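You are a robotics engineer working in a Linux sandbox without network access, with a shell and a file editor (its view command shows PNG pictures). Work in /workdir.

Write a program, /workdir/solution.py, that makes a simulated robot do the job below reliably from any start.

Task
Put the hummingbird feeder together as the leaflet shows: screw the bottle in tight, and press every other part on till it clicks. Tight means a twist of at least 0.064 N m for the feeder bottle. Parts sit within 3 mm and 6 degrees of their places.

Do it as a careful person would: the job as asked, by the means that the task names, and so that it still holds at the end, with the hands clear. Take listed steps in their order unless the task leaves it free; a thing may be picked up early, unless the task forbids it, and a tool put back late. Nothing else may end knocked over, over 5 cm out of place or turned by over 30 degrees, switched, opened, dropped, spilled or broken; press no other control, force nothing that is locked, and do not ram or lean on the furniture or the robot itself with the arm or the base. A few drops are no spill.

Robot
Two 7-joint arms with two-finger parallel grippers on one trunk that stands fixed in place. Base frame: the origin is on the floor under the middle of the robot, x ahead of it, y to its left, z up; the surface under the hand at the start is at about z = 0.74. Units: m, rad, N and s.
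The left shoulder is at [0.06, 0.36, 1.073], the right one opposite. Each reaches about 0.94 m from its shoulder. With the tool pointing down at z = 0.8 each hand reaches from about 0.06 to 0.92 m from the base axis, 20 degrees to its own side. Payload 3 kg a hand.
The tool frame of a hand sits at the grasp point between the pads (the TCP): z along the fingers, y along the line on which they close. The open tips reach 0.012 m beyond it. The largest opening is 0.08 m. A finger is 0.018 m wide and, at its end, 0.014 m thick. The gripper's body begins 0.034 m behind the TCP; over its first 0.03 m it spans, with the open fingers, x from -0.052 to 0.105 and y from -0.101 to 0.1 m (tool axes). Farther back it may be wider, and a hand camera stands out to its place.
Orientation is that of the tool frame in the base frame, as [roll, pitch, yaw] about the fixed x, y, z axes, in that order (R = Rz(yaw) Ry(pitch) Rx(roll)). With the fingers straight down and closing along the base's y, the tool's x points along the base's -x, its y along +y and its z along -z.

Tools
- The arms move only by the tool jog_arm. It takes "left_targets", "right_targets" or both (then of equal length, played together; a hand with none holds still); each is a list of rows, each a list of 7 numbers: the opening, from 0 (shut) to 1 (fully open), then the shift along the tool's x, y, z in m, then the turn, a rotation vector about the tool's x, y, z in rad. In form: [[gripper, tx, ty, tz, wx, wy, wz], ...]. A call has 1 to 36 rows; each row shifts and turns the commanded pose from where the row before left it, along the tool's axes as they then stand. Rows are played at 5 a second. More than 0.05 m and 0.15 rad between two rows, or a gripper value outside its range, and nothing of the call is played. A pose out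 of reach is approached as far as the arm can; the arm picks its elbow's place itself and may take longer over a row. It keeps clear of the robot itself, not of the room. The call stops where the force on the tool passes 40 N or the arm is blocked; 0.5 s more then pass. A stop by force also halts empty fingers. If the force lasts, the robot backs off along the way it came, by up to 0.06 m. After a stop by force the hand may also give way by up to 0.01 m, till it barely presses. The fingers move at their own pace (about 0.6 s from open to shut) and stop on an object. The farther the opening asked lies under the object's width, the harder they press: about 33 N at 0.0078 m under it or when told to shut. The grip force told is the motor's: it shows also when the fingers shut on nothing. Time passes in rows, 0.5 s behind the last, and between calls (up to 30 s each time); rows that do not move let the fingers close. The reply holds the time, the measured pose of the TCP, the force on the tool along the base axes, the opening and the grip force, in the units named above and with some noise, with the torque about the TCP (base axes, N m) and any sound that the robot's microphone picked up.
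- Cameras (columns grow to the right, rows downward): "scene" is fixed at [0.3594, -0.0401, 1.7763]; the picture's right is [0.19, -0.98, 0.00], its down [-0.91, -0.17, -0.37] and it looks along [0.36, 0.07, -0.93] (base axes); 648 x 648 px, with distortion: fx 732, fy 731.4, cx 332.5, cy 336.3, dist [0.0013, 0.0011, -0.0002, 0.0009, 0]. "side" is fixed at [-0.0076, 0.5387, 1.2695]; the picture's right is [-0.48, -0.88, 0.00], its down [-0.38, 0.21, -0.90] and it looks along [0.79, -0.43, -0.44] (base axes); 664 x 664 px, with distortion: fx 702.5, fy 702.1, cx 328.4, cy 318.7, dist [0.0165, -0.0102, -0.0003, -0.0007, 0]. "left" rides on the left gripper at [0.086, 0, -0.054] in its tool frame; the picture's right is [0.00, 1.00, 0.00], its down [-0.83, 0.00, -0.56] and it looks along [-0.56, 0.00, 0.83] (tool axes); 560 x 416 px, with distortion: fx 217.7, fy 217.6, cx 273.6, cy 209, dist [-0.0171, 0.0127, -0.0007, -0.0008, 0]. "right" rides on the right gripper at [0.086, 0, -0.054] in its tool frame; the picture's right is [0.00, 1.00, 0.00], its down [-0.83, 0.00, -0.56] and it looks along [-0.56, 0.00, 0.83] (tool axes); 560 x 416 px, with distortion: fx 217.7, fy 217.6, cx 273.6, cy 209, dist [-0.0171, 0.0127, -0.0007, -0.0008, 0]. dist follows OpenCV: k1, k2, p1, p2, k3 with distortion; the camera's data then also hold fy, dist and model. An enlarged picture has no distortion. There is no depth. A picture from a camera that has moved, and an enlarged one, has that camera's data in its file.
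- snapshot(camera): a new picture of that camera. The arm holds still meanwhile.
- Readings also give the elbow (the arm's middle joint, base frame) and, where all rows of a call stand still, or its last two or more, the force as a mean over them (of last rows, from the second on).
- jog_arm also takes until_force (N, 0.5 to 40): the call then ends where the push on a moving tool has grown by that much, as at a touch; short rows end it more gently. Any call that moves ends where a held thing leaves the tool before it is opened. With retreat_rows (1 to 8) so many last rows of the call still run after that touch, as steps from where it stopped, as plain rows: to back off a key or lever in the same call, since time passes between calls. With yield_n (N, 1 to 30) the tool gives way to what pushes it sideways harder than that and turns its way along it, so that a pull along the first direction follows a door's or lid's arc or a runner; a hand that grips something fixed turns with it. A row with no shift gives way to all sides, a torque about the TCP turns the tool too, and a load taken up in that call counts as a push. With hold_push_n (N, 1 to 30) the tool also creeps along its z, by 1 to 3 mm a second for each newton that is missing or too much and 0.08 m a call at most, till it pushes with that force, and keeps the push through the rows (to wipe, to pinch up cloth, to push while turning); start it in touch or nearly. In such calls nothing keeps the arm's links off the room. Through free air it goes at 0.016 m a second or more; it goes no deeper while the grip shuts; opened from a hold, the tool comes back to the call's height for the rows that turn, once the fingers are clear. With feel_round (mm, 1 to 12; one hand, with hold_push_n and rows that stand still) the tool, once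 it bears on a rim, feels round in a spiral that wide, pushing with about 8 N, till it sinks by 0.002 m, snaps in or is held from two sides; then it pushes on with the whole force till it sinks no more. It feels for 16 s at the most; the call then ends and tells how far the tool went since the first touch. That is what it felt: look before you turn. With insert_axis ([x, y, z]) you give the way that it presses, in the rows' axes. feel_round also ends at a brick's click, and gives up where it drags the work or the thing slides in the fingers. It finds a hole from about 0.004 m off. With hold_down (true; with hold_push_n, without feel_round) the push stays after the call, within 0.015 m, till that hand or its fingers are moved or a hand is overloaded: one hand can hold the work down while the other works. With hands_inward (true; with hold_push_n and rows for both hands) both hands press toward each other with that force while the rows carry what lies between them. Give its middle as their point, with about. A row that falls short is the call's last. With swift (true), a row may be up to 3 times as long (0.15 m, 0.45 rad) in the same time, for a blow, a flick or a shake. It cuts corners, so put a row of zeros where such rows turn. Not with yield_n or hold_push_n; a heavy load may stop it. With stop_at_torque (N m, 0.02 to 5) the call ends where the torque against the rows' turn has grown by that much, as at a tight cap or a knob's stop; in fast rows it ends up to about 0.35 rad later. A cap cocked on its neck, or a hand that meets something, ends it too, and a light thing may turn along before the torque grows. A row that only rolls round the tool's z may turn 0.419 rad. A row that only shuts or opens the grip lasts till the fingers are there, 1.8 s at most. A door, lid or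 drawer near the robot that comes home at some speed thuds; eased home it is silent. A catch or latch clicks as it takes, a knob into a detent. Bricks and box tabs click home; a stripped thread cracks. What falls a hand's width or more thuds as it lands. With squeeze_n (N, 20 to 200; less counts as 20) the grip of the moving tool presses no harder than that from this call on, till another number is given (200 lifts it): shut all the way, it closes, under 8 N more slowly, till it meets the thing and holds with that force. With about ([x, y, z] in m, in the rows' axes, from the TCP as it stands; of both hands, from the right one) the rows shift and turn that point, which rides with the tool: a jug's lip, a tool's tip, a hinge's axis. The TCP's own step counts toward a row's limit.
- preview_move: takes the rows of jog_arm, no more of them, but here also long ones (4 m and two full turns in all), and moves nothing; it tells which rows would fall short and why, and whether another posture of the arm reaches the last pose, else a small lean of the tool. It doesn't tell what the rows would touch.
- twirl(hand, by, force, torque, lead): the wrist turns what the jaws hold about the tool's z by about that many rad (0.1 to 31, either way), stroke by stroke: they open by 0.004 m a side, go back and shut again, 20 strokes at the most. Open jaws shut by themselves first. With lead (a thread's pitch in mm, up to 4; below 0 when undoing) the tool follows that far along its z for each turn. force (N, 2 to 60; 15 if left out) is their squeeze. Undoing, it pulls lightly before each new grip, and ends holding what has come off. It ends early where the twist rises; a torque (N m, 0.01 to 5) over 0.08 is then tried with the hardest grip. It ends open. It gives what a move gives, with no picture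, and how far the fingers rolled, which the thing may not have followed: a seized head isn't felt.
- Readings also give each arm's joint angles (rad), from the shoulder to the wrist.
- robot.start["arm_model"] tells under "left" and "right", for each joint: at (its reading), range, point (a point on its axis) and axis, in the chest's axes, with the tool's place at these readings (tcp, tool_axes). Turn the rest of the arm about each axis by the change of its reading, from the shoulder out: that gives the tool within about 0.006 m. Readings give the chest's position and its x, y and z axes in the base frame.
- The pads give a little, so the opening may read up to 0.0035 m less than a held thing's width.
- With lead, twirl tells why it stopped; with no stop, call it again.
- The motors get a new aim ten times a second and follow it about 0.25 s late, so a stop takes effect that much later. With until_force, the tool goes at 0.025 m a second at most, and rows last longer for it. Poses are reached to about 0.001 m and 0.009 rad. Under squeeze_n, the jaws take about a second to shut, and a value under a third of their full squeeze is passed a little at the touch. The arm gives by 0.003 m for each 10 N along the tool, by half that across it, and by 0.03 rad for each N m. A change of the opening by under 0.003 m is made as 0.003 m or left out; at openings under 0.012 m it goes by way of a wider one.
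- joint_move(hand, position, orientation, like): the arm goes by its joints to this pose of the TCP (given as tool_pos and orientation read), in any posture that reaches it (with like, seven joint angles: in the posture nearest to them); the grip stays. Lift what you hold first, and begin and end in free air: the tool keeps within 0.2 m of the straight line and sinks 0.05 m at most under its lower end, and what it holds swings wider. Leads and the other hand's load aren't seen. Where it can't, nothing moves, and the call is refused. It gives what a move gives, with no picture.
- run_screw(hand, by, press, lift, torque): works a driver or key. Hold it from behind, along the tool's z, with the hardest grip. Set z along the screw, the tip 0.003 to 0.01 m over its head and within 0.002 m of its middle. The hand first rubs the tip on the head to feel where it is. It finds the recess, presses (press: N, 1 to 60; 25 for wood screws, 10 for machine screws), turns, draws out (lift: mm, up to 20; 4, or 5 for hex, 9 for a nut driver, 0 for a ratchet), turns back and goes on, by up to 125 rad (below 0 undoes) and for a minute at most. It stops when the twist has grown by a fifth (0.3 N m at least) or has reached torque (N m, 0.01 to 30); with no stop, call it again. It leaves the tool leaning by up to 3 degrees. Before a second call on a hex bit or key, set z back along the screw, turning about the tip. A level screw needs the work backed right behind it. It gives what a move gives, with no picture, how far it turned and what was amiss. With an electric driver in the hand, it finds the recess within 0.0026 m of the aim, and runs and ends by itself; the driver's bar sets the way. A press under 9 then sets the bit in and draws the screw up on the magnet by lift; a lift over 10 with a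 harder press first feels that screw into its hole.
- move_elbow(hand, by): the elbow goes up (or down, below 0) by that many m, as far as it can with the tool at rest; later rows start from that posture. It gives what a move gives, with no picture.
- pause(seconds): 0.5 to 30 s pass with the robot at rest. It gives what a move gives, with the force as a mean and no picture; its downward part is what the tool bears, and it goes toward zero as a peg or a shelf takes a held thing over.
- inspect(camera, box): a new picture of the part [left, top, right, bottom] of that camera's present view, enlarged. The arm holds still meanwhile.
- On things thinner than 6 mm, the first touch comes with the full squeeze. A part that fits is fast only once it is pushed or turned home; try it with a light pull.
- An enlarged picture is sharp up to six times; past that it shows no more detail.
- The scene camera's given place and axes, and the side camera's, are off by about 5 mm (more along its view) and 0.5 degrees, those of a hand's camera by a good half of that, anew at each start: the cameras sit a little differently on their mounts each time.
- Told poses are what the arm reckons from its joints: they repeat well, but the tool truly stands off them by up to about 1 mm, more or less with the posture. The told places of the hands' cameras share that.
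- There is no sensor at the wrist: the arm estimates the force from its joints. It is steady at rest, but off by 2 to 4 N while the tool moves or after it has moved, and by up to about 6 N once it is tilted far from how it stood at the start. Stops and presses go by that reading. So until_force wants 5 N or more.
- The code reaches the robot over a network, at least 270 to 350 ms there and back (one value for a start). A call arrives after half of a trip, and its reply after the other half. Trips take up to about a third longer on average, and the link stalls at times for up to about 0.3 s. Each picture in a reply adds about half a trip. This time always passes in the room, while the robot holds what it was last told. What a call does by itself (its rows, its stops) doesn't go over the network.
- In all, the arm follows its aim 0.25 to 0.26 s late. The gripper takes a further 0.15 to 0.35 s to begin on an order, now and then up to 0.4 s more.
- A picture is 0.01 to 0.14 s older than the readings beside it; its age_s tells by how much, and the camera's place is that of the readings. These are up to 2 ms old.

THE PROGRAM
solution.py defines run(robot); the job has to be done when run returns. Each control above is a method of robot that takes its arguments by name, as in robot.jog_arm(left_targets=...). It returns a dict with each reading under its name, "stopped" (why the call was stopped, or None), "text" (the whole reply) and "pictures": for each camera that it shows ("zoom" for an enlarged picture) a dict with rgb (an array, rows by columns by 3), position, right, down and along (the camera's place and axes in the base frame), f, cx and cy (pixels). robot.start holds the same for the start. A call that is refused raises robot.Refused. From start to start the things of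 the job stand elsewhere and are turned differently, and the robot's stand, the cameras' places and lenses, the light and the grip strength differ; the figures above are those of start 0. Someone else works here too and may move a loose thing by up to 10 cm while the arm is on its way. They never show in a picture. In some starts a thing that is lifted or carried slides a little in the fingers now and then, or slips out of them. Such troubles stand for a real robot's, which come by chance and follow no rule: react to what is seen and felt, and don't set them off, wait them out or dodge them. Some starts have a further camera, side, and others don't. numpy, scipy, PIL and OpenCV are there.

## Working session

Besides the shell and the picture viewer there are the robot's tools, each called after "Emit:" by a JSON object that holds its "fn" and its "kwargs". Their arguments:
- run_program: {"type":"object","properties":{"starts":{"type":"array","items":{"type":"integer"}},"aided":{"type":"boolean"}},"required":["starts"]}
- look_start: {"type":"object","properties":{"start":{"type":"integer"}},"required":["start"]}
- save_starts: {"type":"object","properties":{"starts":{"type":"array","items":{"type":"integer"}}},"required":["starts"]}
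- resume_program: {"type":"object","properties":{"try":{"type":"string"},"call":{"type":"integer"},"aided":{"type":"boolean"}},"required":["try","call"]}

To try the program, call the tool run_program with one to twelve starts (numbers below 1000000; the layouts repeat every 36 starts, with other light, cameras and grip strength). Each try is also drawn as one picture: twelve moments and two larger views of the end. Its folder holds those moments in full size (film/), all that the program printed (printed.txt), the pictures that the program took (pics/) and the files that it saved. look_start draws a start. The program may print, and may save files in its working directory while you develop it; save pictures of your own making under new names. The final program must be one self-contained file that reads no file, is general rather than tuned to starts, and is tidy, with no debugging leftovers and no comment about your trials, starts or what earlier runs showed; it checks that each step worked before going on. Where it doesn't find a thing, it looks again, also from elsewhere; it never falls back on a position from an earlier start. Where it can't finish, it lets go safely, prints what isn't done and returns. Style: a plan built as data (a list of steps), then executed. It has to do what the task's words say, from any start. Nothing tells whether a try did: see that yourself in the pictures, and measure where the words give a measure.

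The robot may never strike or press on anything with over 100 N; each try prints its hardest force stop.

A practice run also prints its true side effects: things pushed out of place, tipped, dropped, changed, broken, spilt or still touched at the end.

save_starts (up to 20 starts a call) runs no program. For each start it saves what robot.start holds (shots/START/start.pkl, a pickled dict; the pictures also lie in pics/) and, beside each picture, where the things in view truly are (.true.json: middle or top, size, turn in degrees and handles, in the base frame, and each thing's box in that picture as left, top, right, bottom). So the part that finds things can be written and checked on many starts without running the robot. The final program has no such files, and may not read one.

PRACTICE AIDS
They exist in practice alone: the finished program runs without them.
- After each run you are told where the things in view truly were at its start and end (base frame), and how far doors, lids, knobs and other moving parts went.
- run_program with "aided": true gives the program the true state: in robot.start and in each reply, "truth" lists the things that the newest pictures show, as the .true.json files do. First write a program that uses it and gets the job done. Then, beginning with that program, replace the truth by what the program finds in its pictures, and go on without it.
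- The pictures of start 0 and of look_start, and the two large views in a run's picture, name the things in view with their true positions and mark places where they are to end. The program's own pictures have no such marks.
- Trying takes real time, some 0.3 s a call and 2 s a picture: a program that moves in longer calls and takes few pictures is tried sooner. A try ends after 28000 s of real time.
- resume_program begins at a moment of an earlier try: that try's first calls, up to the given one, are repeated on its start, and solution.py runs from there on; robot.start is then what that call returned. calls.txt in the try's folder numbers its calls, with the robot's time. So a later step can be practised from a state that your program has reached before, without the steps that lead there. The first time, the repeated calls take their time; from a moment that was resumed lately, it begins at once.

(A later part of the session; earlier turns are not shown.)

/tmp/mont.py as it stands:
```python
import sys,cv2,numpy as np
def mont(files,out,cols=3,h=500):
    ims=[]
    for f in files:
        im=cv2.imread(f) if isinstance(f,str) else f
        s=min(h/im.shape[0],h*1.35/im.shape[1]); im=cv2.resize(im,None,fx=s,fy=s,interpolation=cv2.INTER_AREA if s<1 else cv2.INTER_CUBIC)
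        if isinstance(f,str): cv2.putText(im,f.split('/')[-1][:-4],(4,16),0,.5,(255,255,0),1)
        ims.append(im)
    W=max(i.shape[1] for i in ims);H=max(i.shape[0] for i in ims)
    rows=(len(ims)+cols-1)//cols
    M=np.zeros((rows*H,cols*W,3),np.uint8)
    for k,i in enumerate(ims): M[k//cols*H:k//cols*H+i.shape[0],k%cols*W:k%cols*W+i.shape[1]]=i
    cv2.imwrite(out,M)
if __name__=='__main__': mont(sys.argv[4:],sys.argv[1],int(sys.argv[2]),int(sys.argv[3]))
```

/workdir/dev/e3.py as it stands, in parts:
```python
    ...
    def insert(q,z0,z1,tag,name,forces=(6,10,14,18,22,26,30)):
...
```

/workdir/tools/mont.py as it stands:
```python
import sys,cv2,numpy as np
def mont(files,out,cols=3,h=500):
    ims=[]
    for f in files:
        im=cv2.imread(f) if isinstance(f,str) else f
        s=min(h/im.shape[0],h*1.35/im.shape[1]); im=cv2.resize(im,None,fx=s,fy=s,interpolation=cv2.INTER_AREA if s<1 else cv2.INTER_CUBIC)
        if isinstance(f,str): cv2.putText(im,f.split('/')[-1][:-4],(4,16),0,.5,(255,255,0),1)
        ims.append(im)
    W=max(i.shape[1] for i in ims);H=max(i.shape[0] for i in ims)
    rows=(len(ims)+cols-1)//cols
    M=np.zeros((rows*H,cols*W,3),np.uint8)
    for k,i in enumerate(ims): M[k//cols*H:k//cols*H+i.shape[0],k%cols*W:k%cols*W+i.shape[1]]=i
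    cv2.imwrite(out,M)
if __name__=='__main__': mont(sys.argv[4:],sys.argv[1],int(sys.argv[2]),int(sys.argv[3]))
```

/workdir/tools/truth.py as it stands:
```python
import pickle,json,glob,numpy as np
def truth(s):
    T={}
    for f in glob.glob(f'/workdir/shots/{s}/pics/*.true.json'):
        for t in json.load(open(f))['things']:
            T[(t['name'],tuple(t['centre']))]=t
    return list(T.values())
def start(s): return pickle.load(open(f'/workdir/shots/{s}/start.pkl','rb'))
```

View /tmp/a.png

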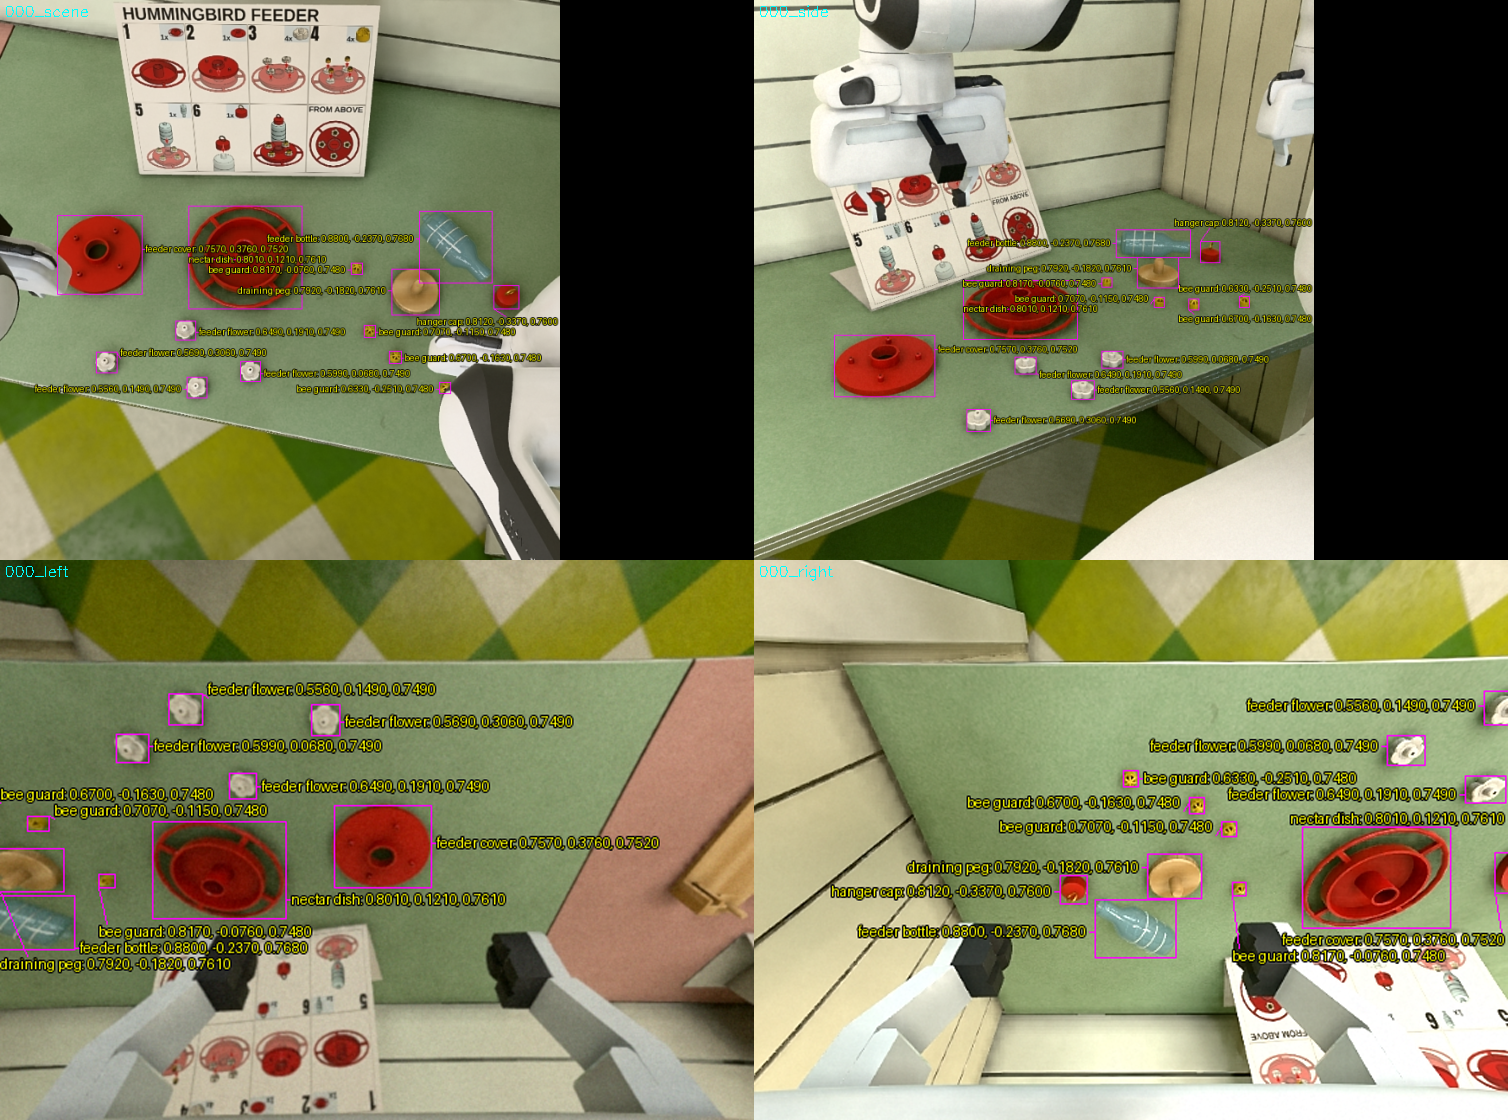

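View /tmp/l1.png

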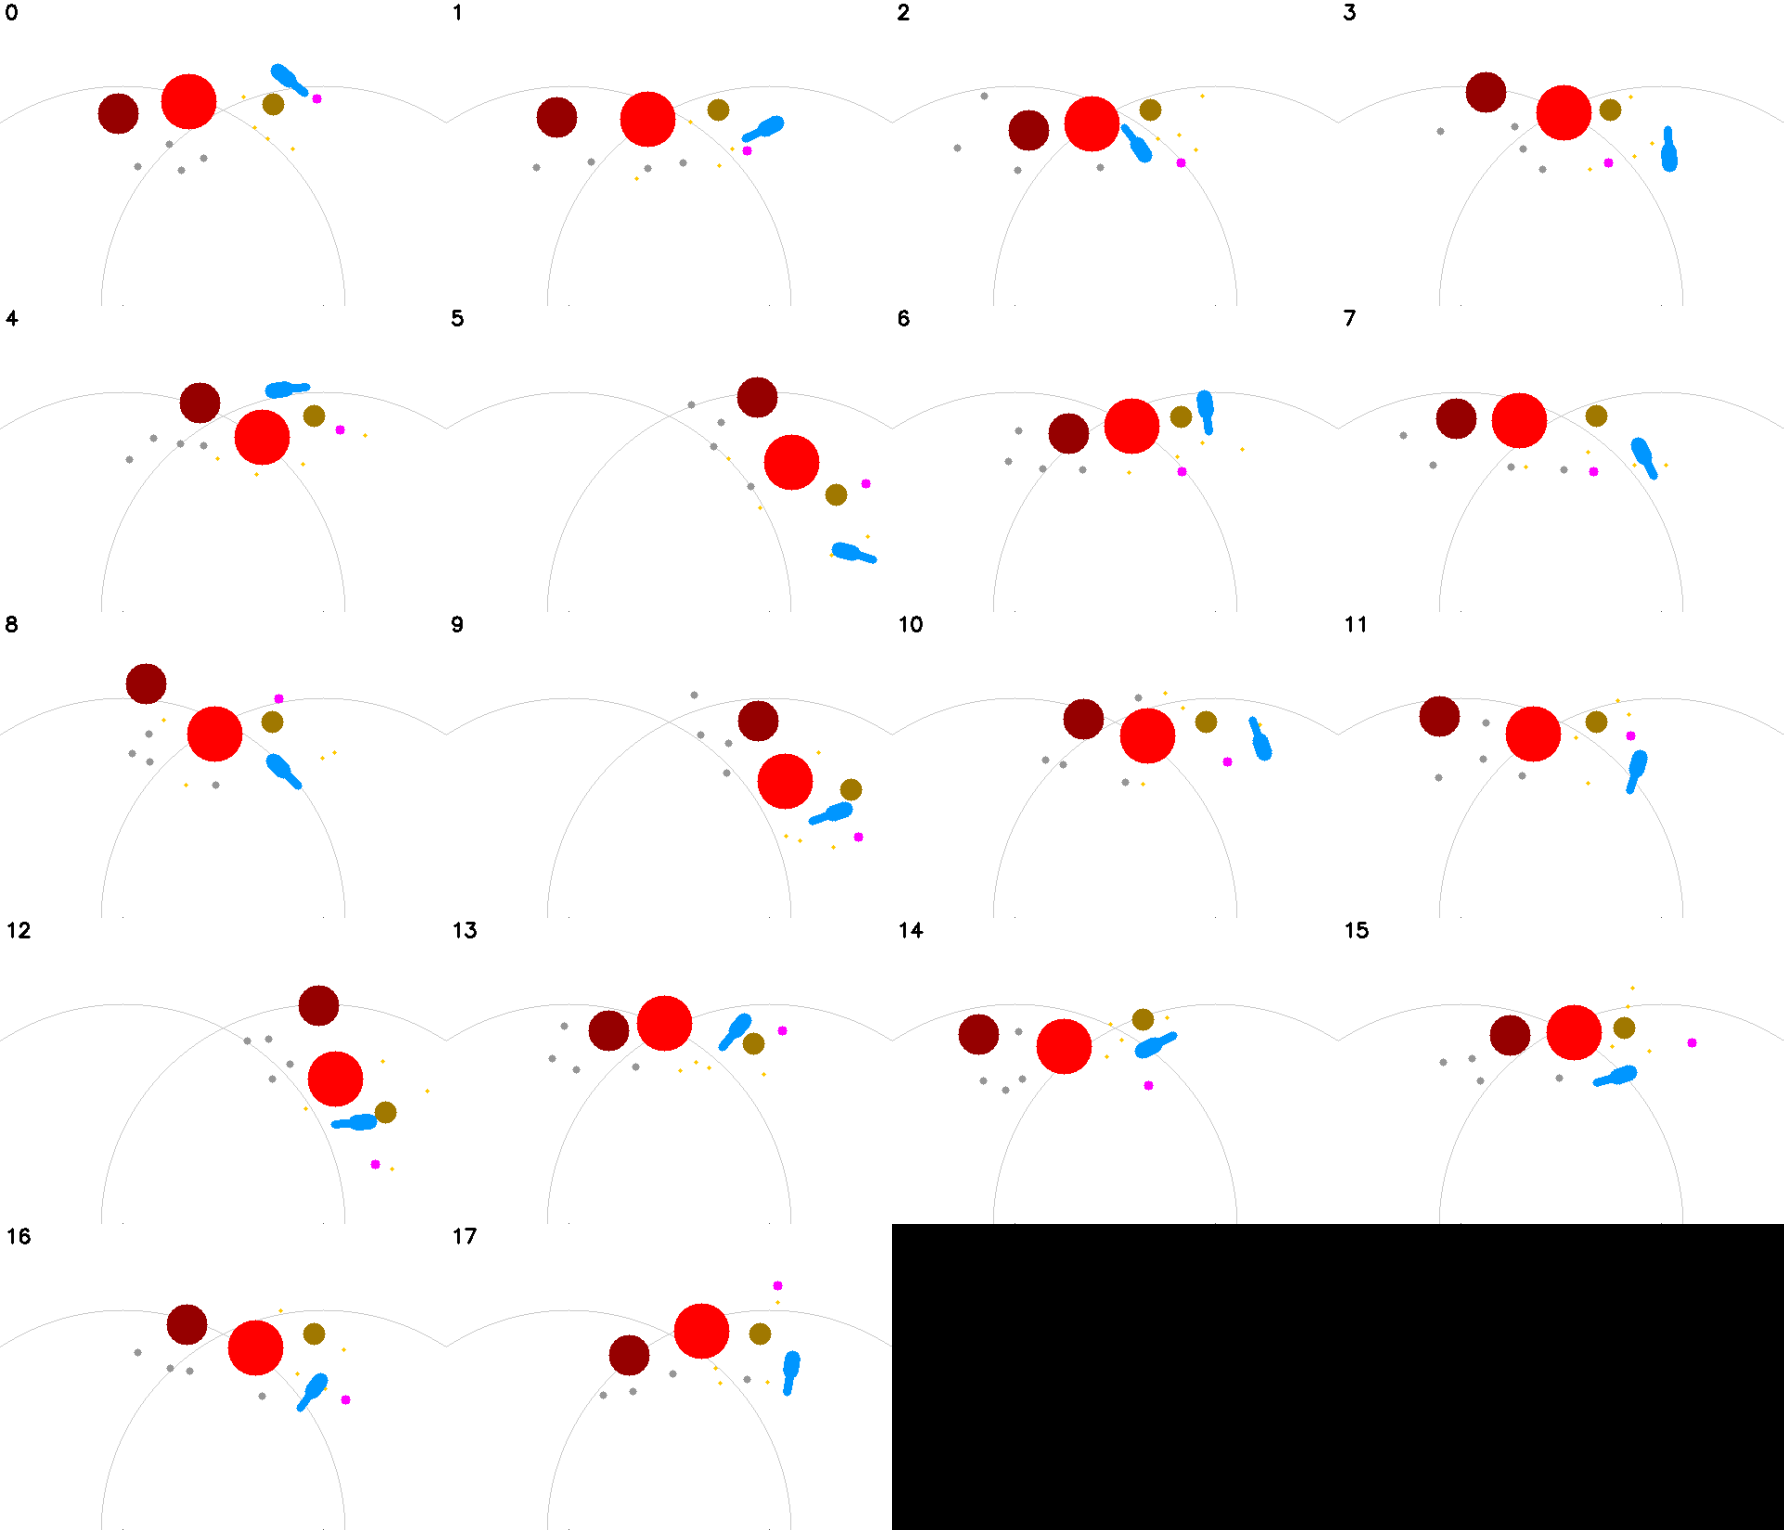

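View /tmp/l2.png

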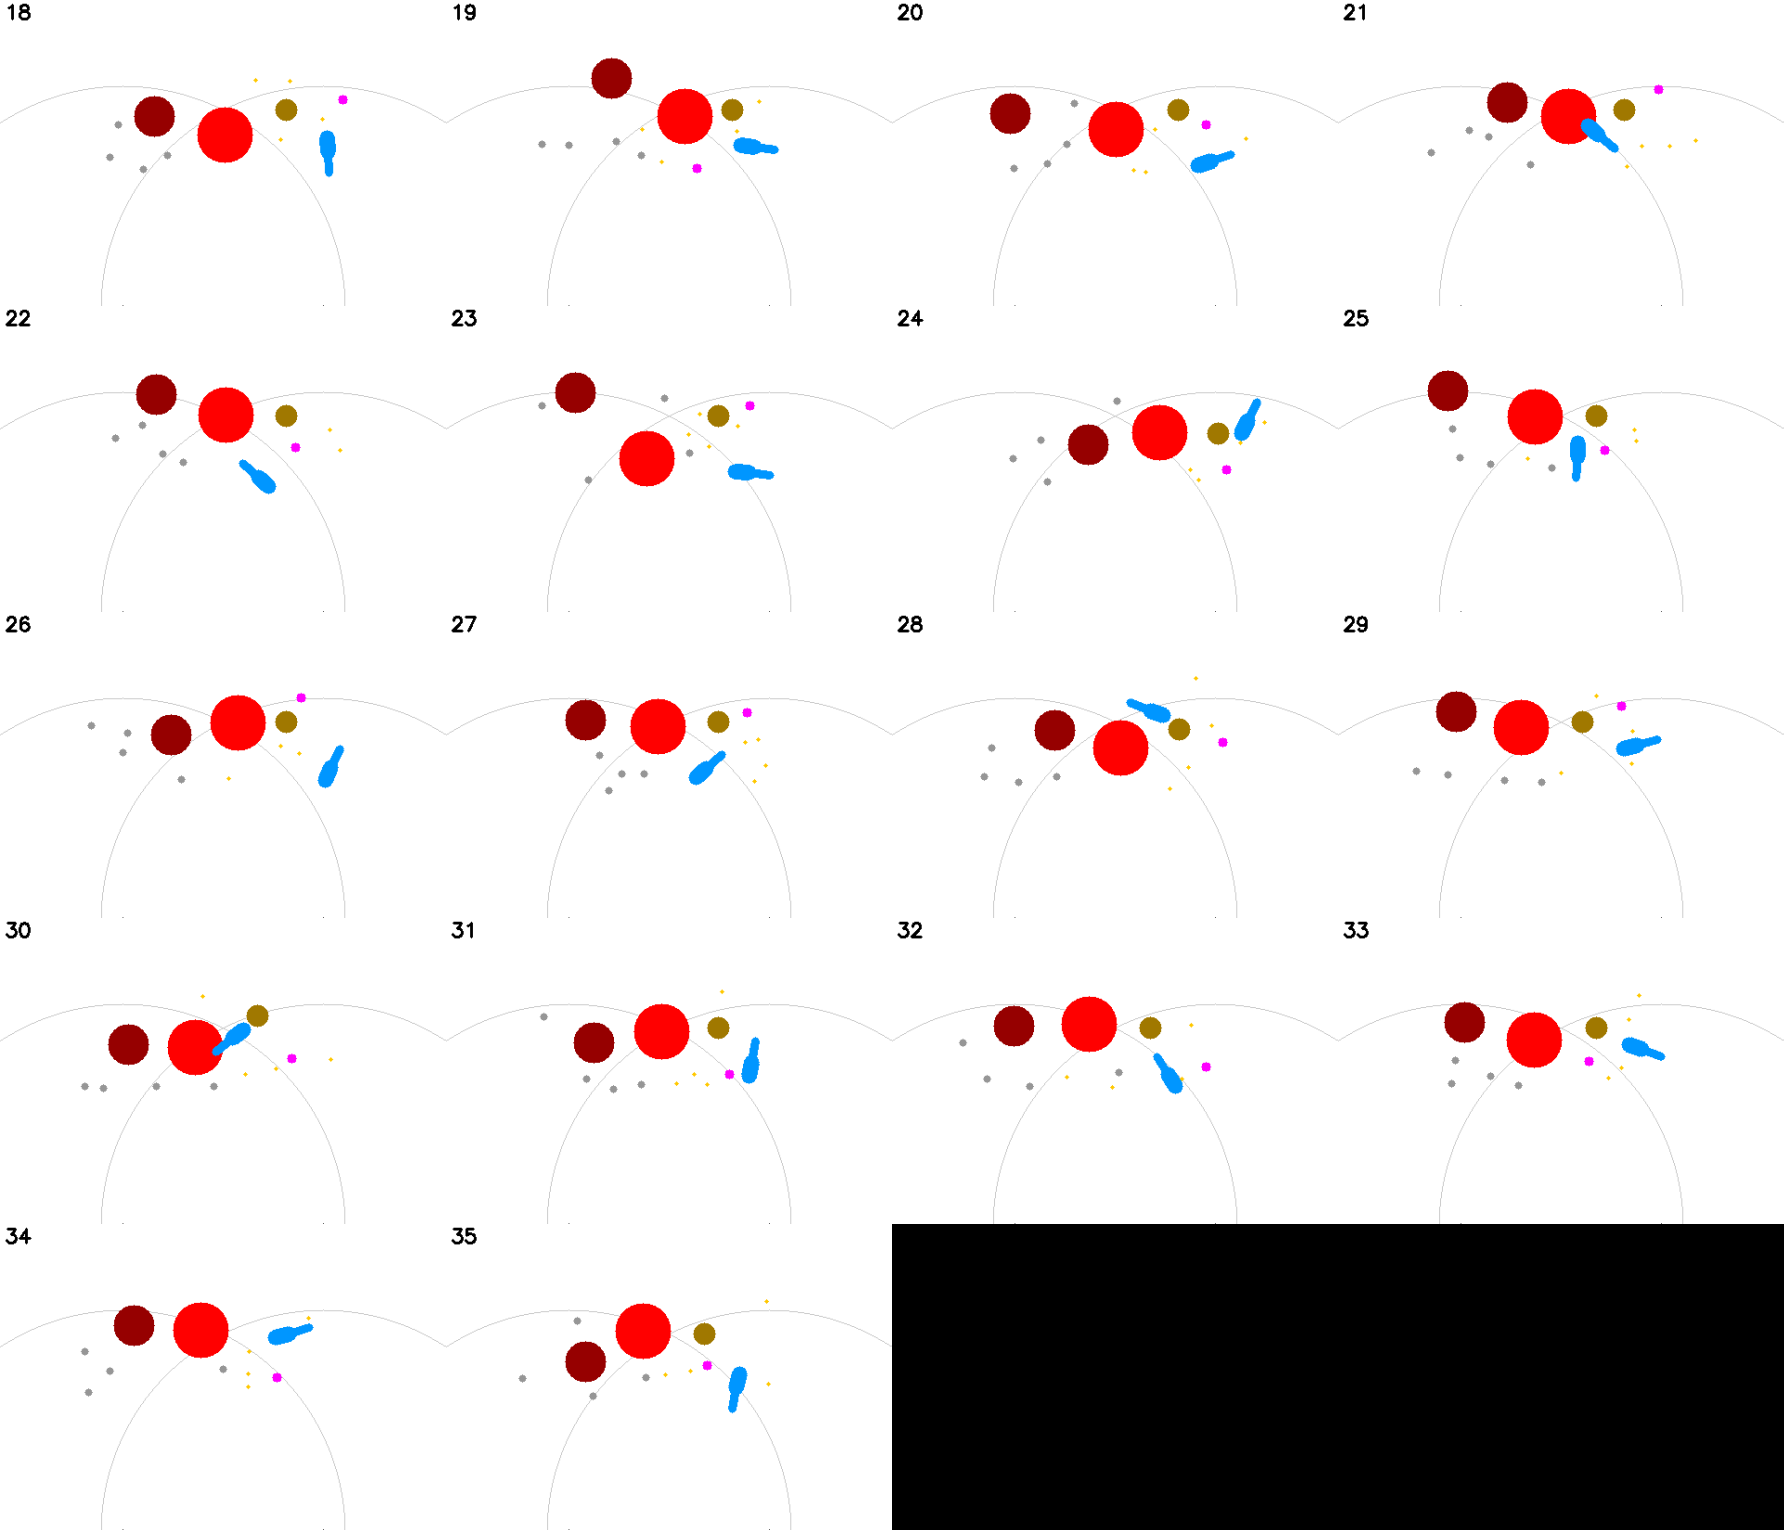

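```bash
cd /workdir; python3 tools/mont.py /tmp/a.png 3 560 shots/21/pics/000_scene.png shots/30/pics/000_scene.png shots/34/pics/000_scene.png shots/21/pics/000_right.png shots/30/pics/000_right.png shots/34/pics/000_right.png; python3 - <<'E'
import sys; sys.path.insert(0,'/workdir/tools')
from truth import *
for s in (21,30,34):
    for t in truth(s):
        if t['name'] in('feeder bottle','nectar dish','draining peg'): print(s,t)
E
```

```text
21 {'name': 'nectar dish', 'centre': [0.749, -0.027, 0.761], 'size': [0.203, 0.203, 0.042], 'yaw': 87.0, 'tilt': 0, 'foot_top_z': [0.74, 0.782], 'box': [101, 123, 207, 217]}
21 {'name': 'feeder bottle', 'centre': [0.682, -0.136, 0.768], 'size': [0.056, 0.056, 0.153], 'yaw': -130.0, 'tilt': 90, 'foot_top_z': [0.733, 0.803], 'box': [52, 104, 107, 181]}
21 {'name': 'draining peg', 'centre': [0.772, -0.229, 0.761], 'size': [0.08, 0.08, 0.042], 'yaw': -90.0, 'tilt': 0, 'foot_top_z': [0.74, 0.782], 'box': [38, 166, 87, 202]}
30 {'name': 'nectar dish', 'centre': [0.701, 0.097, 0.761], 'size': [0.203, 0.203, 0.042], 'yaw': 91.0, 'tilt': 0, 'foot_top_z': [0.74, 0.782], 'box': [76, 121, 210, 236]}
30 {'name': 'feeder bottle', 'centre': [0.734, -0.035, 0.768], 'size': [0.056, 0.056, 0.153], 'yaw': 129.0, 'tilt': 90, 'foot_top_z': [0.733, 0.803], 'box': [2, 171, 117, 246]}
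30 {'name': 'draining peg', 'centre': [0.814, -0.124, 0.761], 'size': [0.08, 0.08, 0.042], 'yaw': -76.0, 'tilt': 0, 'foot_top_z': [0.74, 0.782], 'box': [23, 220, 78, 256]}
34 {'name': 'nectar dish', 'centre': [0.784, 0.08, 0.761], 'size': [0.203, 0.203, 0.042], 'yaw': 91.0, 'tilt': 0, 'foot_top_z': [0.74, 0.782], 'box': [197, 226, 288, 290]}
34 {'name': 'feeder bottle', 'centre': [0.772, -0.237, 0.768], 'size': [0.056, 0.056, 0.153], 'yaw': -73.0, 'tilt': 90, 'foot_top_z': [0.732, 0.804], 'box': [58, 233, 126, 291]}
```

View /tmp/a.png

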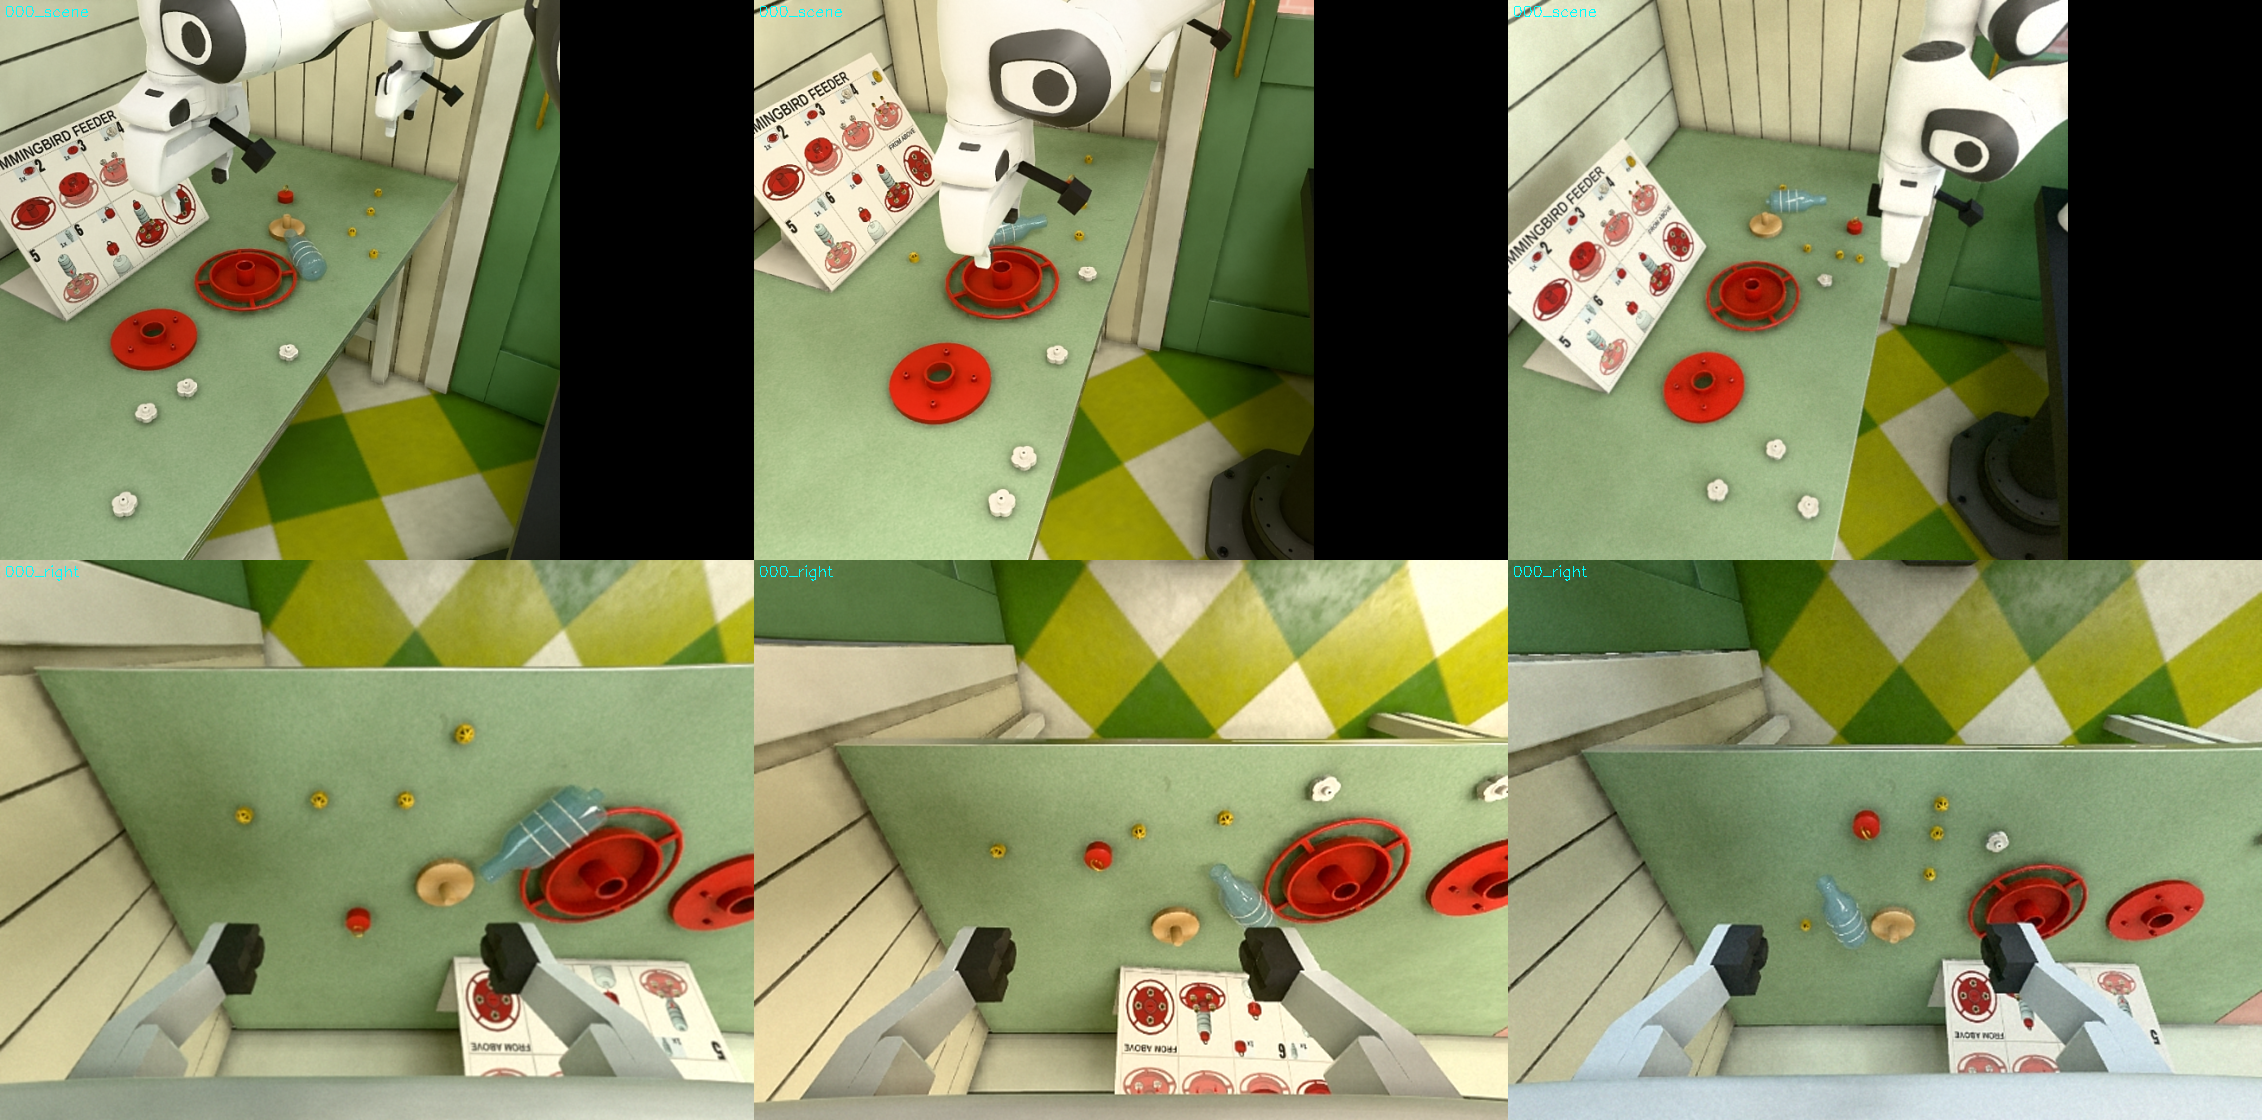

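```bash
cd /workdir; python3 - <<'E'
import pickle,numpy as np,sys
np.set_printoptions(precision=4,suppress=True,linewidth=200)
sys.path.insert(0,'tools'); from truth import *
from scipy.spatial.transform import Rotation as Rot
for s in (24,16):
    D=pickle.load(open(f'runs/012_start{s}/data.pkl','rb'))
    print(len(D))
    for d in D[:12]:
        c=d['pic']; A=np.array([c['right'],c['down'],c['along']]).T
        print(d['tag'],d['hand'],d['R'].T@(c['position']-d['p']),(d['R'].T@A)[:,2],c['rgb'].shape,round(c['f']),round(c['cx']),round(c['cy']),d['gap'])
for s in range(0,36,4):
    st=start(s)
    for h in('left','right'):
        c=st['pictures'][h]; R=Rot.from_euler('xyz',st[h+'_orientation']).as_matrix()
        print(s,h,st[h+'_tool_pos'],R.T@(np.array(c['position'])-st[h+'_tool_pos']),R.T@c['along'],c['rgb'].shape,c['f'],c['cx'],c['cy'],st[h+'_joint angles'][6], st[h+'_orientation'])
print(start(0)['arm_model']['right'])
print(start(0).keys())
E
cat dev/e8.py; ls runs/012_start24 runs/005_start1 runs/005_start1/pics
```

```text
74
survey left [ 0.0857 -0.0011 -0.0554] [-0.5616  0.0009  0.8274] (416, 560, 3) 218 274 209 0.08
survey left [ 0.0861 -0.0011 -0.0554] [-0.5609  0.      0.8278] (416, 560, 3) 218 274 209 0.08
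feeder cover left [ 0.0856 -0.001  -0.0551] [-0.5615  0.0003  0.8275] (416, 560, 3) 218 274 209 0.08
feeder cover left [ 0.0856 -0.0009 -0.055 ] [-0.5615  0.0004  0.8275] (414, 560, 3) 362 279 212 0.08
feeder cover left [ 0.085   0.0004 -0.0551] [-0.5604 -0.0012  0.8283] (416, 560, 3) 218 274 209 0.08
feeder cover left [ 0.085   0.0003 -0.055 ] [-0.5604 -0.0012  0.8283] (414, 560, 3) 387 280 179 0.08
feeder cover left [ 0.0856 -0.0007 -0.0551] [-0.5611  0.0009  0.8277] (416, 560, 3) 218 274 209 0.08
feeder cover left [ 0.0856 -0.0006 -0.0551] [-0.5612  0.0007  0.8277] (414, 560, 3) 377 276 363 0.08
feeder cover left [ 0.0872  0.0001 -0.0547] [-0.5636 -0.0001  0.8261] (416, 560, 3) 218 274 209 0.08
feeder cover left [ 0.0872  0.0001 -0.0547] [-0.5636 -0.0001  0.8261] (414, 560, 3) 385 279 178 0.08
feeder cover left [ 0.0857 -0.0012 -0.0552] [-0.5612  0.001   0.8276] (416, 560, 3) 218 274 209 0.08
feeder cover left [ 0.0857 -0.0012 -0.0552] [-0.5611  0.0013  0.8277] (414, 560, 3) 444 278 51 0.08
74
survey left [ 0.0868  0.0011 -0.055 ] [-0.5633  0.0007  0.8263] (416, 560, 3) 218 274 209 0.08
survey left [ 0.0867  0.0012 -0.0551] [-0.5626  0.0005  0.8268] (416, 560, 3) 218 274 209 0.08
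feeder flower left [ 0.0864  0.0015 -0.0554] [-0.5627 -0.0002  0.8267] (416, 560, 3) 218 274 209 0.08
feeder flower left [ 0.0864  0.0016 -0.0555] [-0.5627 -0.0001  0.8267] (414, 560, 3) 1526 288 252 0.08
feeder flower left [ 0.0875 -0.0001 -0.0552] [-0.5633 -0.0004  0.8263] (416, 560, 3) 218 274 209 0.08
feeder flower left [ 0.0875 -0.0001 -0.0552] [-0.5633 -0.0001  0.8263] (414, 560, 3) 1634 288 90 0.08
feeder flower left [ 0.0865  0.0014 -0.0554] [-0.5619  0.0002  0.8273] (416, 560, 3) 218 274 209 0.08
feeder flower left [ 0.0865  0.0014 -0.0555] [-0.5619 -0.0001  0.8272] (414, 560, 3) 1543 294 854 0.08
feeder flower left [ 0.0849  0.0003 -0.0549] [-0.5629 -0.0006  0.8265] (416, 560, 3) 218 274 209 0.08
feeder flower left [ 0.0849  0.0004 -0.0549] [-0.5629 -0.0008  0.8265] (414, 560, 3) 1606 292 118 0.08
feeder flower left [ 0.0864  0.0011 -0.0555] [-0.5624  0.0009  0.8268] (416, 560, 3) 218 274 209 0.08
feeder flower left [ 0.0864  0.0011 -0.0555] [-0.5624  0.0011  0.8269] (414, 560, 3) 1862 293 -420 0.08
0 left [0.5781, 0.3561, 1.0582] [ 0.0868 -0.0008 -0.0551] [-0.5617  0.0009  0.8274] (416, 560, 3) 217.7 273.6 209.0 0.007 [3.142, 0.0, 3.14]
0 right [0.5794, -0.2601, 1.032] [ 0.0864  0.0006 -0.0543] [-0.562   0.0005  0.8271] (416, 560, 3) 217.7 273.6 209.0 0.19 [3.141, 0.0, -3.142]
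4 left [0.6048, 0.1704, 1.0222] [ 0.0873  0.0008 -0.0553] [-0.5621  0.0022  0.8272] (416, 560, 3) 217.7 273.6 209.0 0.349 [-3.14, 0.0, -3.141]
4 right [0.5282, -0.3408, 0.999] [ 0.0857  0.     -0.0548] [-0.5616  0.002   0.8274] (416, 560, 3) 217.7 273.6 209.0 0.04 [-3.141, 0.002, -3.141]
8 left [0.5997, 0.2527, 1.0597] [ 0.0853  0.0001 -0.0549] [-0.5629  0.0001  0.8265] (416, 560, 3) 217.7 273.6 209.0 0.195 [3.142, 0.0, 3.142]
8 right [0.5762, -0.1645, 1.0446] [ 0.0865 -0.0001 -0.0543] [-0.5636  0.0008  0.826 ] (416, 560, 3) 217.7 273.6 209.0 0.365 [-3.141, 0.0, -3.141]
12 left [0.5569, -0.1049, 1.0434] [ 0.0863  0.0014 -0.0552] [-0.5611  0.0013  0.8278] (416, 560, 3) 217.7 273.6 209.0 0.77 [3.142, 0.0, -3.14]
12 right [0.4374, -0.5168, 1.0714] [ 0.0858 -0.0002 -0.0546] [-0.5614  0.0006  0.8275] (416, 560, 3) 217.7 273.6 209.0 -0.398 [-3.141, -0.001, -3.141]
16 left [0.5639, 0.1061, 1.016] [ 0.0864  0.0012 -0.055 ] [-0.5627  0.0006  0.8267] (416, 560, 3) 217.7 273.6 209.0 0.476 [3.142, 0.0, -3.142]
16 right [0.4724, -0.2658, 0.9894] [ 0.0859 -0.0004 -0.0546] [-0.5631 -0.0002  0.8264] (416, 560, 3) 217.7 273.6 209.0 0.192 [3.141, 0.0, 3.141]
20 left [0.5153, 0.1332, 1.0294] [ 0.085  -0.0005 -0.055 ] [-0.5615 -0.0005  0.8275] (416, 560, 3) 217.7 273.6 209.0 0.456 [3.141, 0.0, -3.142]
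20 right [0.6044, -0.3285, 1.0108] [ 0.0865 -0.0004 -0.0548] [-0.5612  0.0008  0.8276] (416, 560, 3) 217.7 273.6 209.0 0.058 [-3.141, 0.002, 3.14]
24 left [0.4839, 0.0393, 1.0238] [ 0.0859 -0.001  -0.055 ] [-0.5623 -0.0001  0.827 ] (416, 560, 3) 217.7 273.6 209.0 0.649 [3.141, -0.002, -3.14]
24 right [0.5158, -0.3585, 1.0718] [ 0.0866 -0.0001 -0.0544] [-0.5614  0.0007  0.8276] (416, 560, 3) 217.7 273.6 209.0 0.005 [-3.141, 0.0, -3.141]
28 left [0.5695, 0.2538, 1.0248] [ 0.0855  0.0001 -0.0547] [-0.5616 -0.001   0.8274] (416, 560, 3) 217.7 273.6 209.0 0.202 [3.142, 0.0, 3.14]
28 right [0.4872, -0.2049, 1.0368] [ 0.0862 -0.0003 -0.0546] [-0.5614 -0.0016  0.8276] (416, 560, 3) 217.7 273.6 209.0 0.318 [3.141, 0.0, -3.142]
32 left [0.484, 0.2239, 1.0213] [ 0.085   0.0003 -0.0553] [-0.5619 -0.0013  0.8272] (416, 560, 3) 217.7 273.6 209.0 0.279 [3.14, 0.002, -3.141]
32 right [0.571, -0.1088, 1.078] [ 0.0866 -0.0002 -0.0546] [-0.5631 -0.0016  0.8264] (416, 560, 3) 217.7 273.6 209.0 0.461 [-3.142, 0.0, -3.142]
{'at': [0.11048, -0.01326, 0.07994, 2.19056, 0.00105, 0.96342, 0.19024], 'range': [[-2.86234, 2.86234], [-1.72788, 1.72788], [-2.86234, 2.86234], [0.10472, 3.03687], [-2.86234, 2.86234], [-0.57596, 3.12414], [-3.64774, 2.07694]], 'point': [[0.06, -0.36, 0.0], [0.06, -0.36, 0.0], [0.0558, -0.3605, 0.316], [0.1368, -0.3448, 0.3171], [0.4928, -0.2764, 0.1659], [0.4928, -0.2764, 0.1659], [0.5794, -0.2597, 0.059]], 'axis': [[0.0, 0.0, 1.0], [-0.1103, 0.9939, 0.0], [-0.0132, -0.0015, 0.9999], [-0.1893, 0.9819, -0.0011], [0.8069, 0.155, -0.5701], [-0.1887, 0.982, -0.0001], [0.0009, 0.0, -1.0]], 'slides': [False, False, False, False, False, False, False], 'tcp': [0.5794, -0.2597, -0.041], 'tool_axes': [[-1.0, 0.0003, -0.0009], [0.0003, 1.0, 0.0], [0.0009, 0.0, -1.0]]}
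dict_keys(['stopped', 'text', 'time', 'left_tool_pos', 'left_orientation', 'left_ft_force', 'left_wrist_torque', 'left_finger_gap', 'left_grasp_force', 'left_joint angles', 'left_elbow', 'right_tool_pos', 'right_orientation', 'right_ft_force', 'right_wrist_torque', 'right_finger_gap', 'right_grasp_force', 'right_joint angles', 'right_elbow', 'chest position', 'chest axes', 'pictures', 'arm_model'])
def run(robot):
    T=robot.start; data=[]
    arms={'left':Arm(robot,'left'),'right':Arm(robot,'right')}
    def rec(A,r,key,tag,c):
        data.append(dict(tag=tag,pic=r['pictures'][key],p=A.p.copy(),R=A.R.copy(),gap=A.gap,hand=A.h,truth=r['truth'],centre=c))
    S={'left':np.array([.06,.36]),'right':np.array([.06,-.36])}
    park={'left':[.36,.42,1.05],'right':[.36,-.42,1.05]}
    for h in arms: goto(arms[h],park[h],ori())
    for h in arms:
        A=arms[h]
        for y in (.35,0,) if h=='left' else (-.35,0):
            goto(A,[.55,y,1.05],ori(0,-.25)); rec(A,look(A),h,'survey',None)
        goto(A,[.5,park[h][1],1.0],ori())
        for name,half,z in (('nectar dish',.12,.85),('feeder cover',.09,.83),('feeder flower',.022,.83),('bee guard',.018,.83),('hanger cap',.032,.84),('draining peg',.05,.85),('feeder bottle',.09,.87)):
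            t=min(find(T,name),key=lambda t:abs(np.linalg.norm(t['centre'][:2]-S[h])-.55)); c=np.array(t['centre'])
            if np.linalg.norm(c[:2]-S[h])>.76 or (h=='left' and name not in('feeder cover','feeder flower')): continue
            for yaw,back,dz in ((0,0,0),(-1.5,.02,0),(0,-.05,.04),(1.5,.02,0),(0,.08,-.01)):
                R=ori(yaw); p=np.array([c[0],c[1],z+dz])+back*R[:,0]
                goto(A,p,R,n=1); r=look(A); c=np.array(near(r,name,c)['centre'])
                rec(A,r,h,name,c); rec(A,zoom(robot,h,r['pictures'][h],c,half),'zoom',name,c)
            goto(A,A.p+[0,0,.05],ori())
        goto(A,park[h],ori())
    pickle.dump(data,open('data.pkl','wb'))
runs/005_start1:
calls.txt
film
film.png
pics
printed.txt
solution.py

runs/005_start1/pics:
000_left.json
000_left.png
000_right.json
000_right.png
000_scene.json
000_scene.png
000_side.json
000_side.png
003_left.json
003_left.png
006_left.json
006_left.png
009_left.json
009_left.png
014_left.json
014_left.png
017_left.json
017_left.png
018_zoom.json
018_zoom.png
020_zoom.json
020_zoom.png
036_zoom.json
036_zoom.png
037_left.json
037_left.png
041_left.json
041_left.png
043_left.json
043_left.png
044_zoom.json
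044_zoom.png
048_left.json
048_left.png
049_zoom.json
049_zoom.png
051_zoom.json
051_zoom.png
054_left.json
054_left.png
055_zoom.json
055_zoom.png
056_zoom.json
056_zoom.png

runs/012_start24:
calls.txt
data.pkl
film
film.png
pics
printed.txt
solution.py
```

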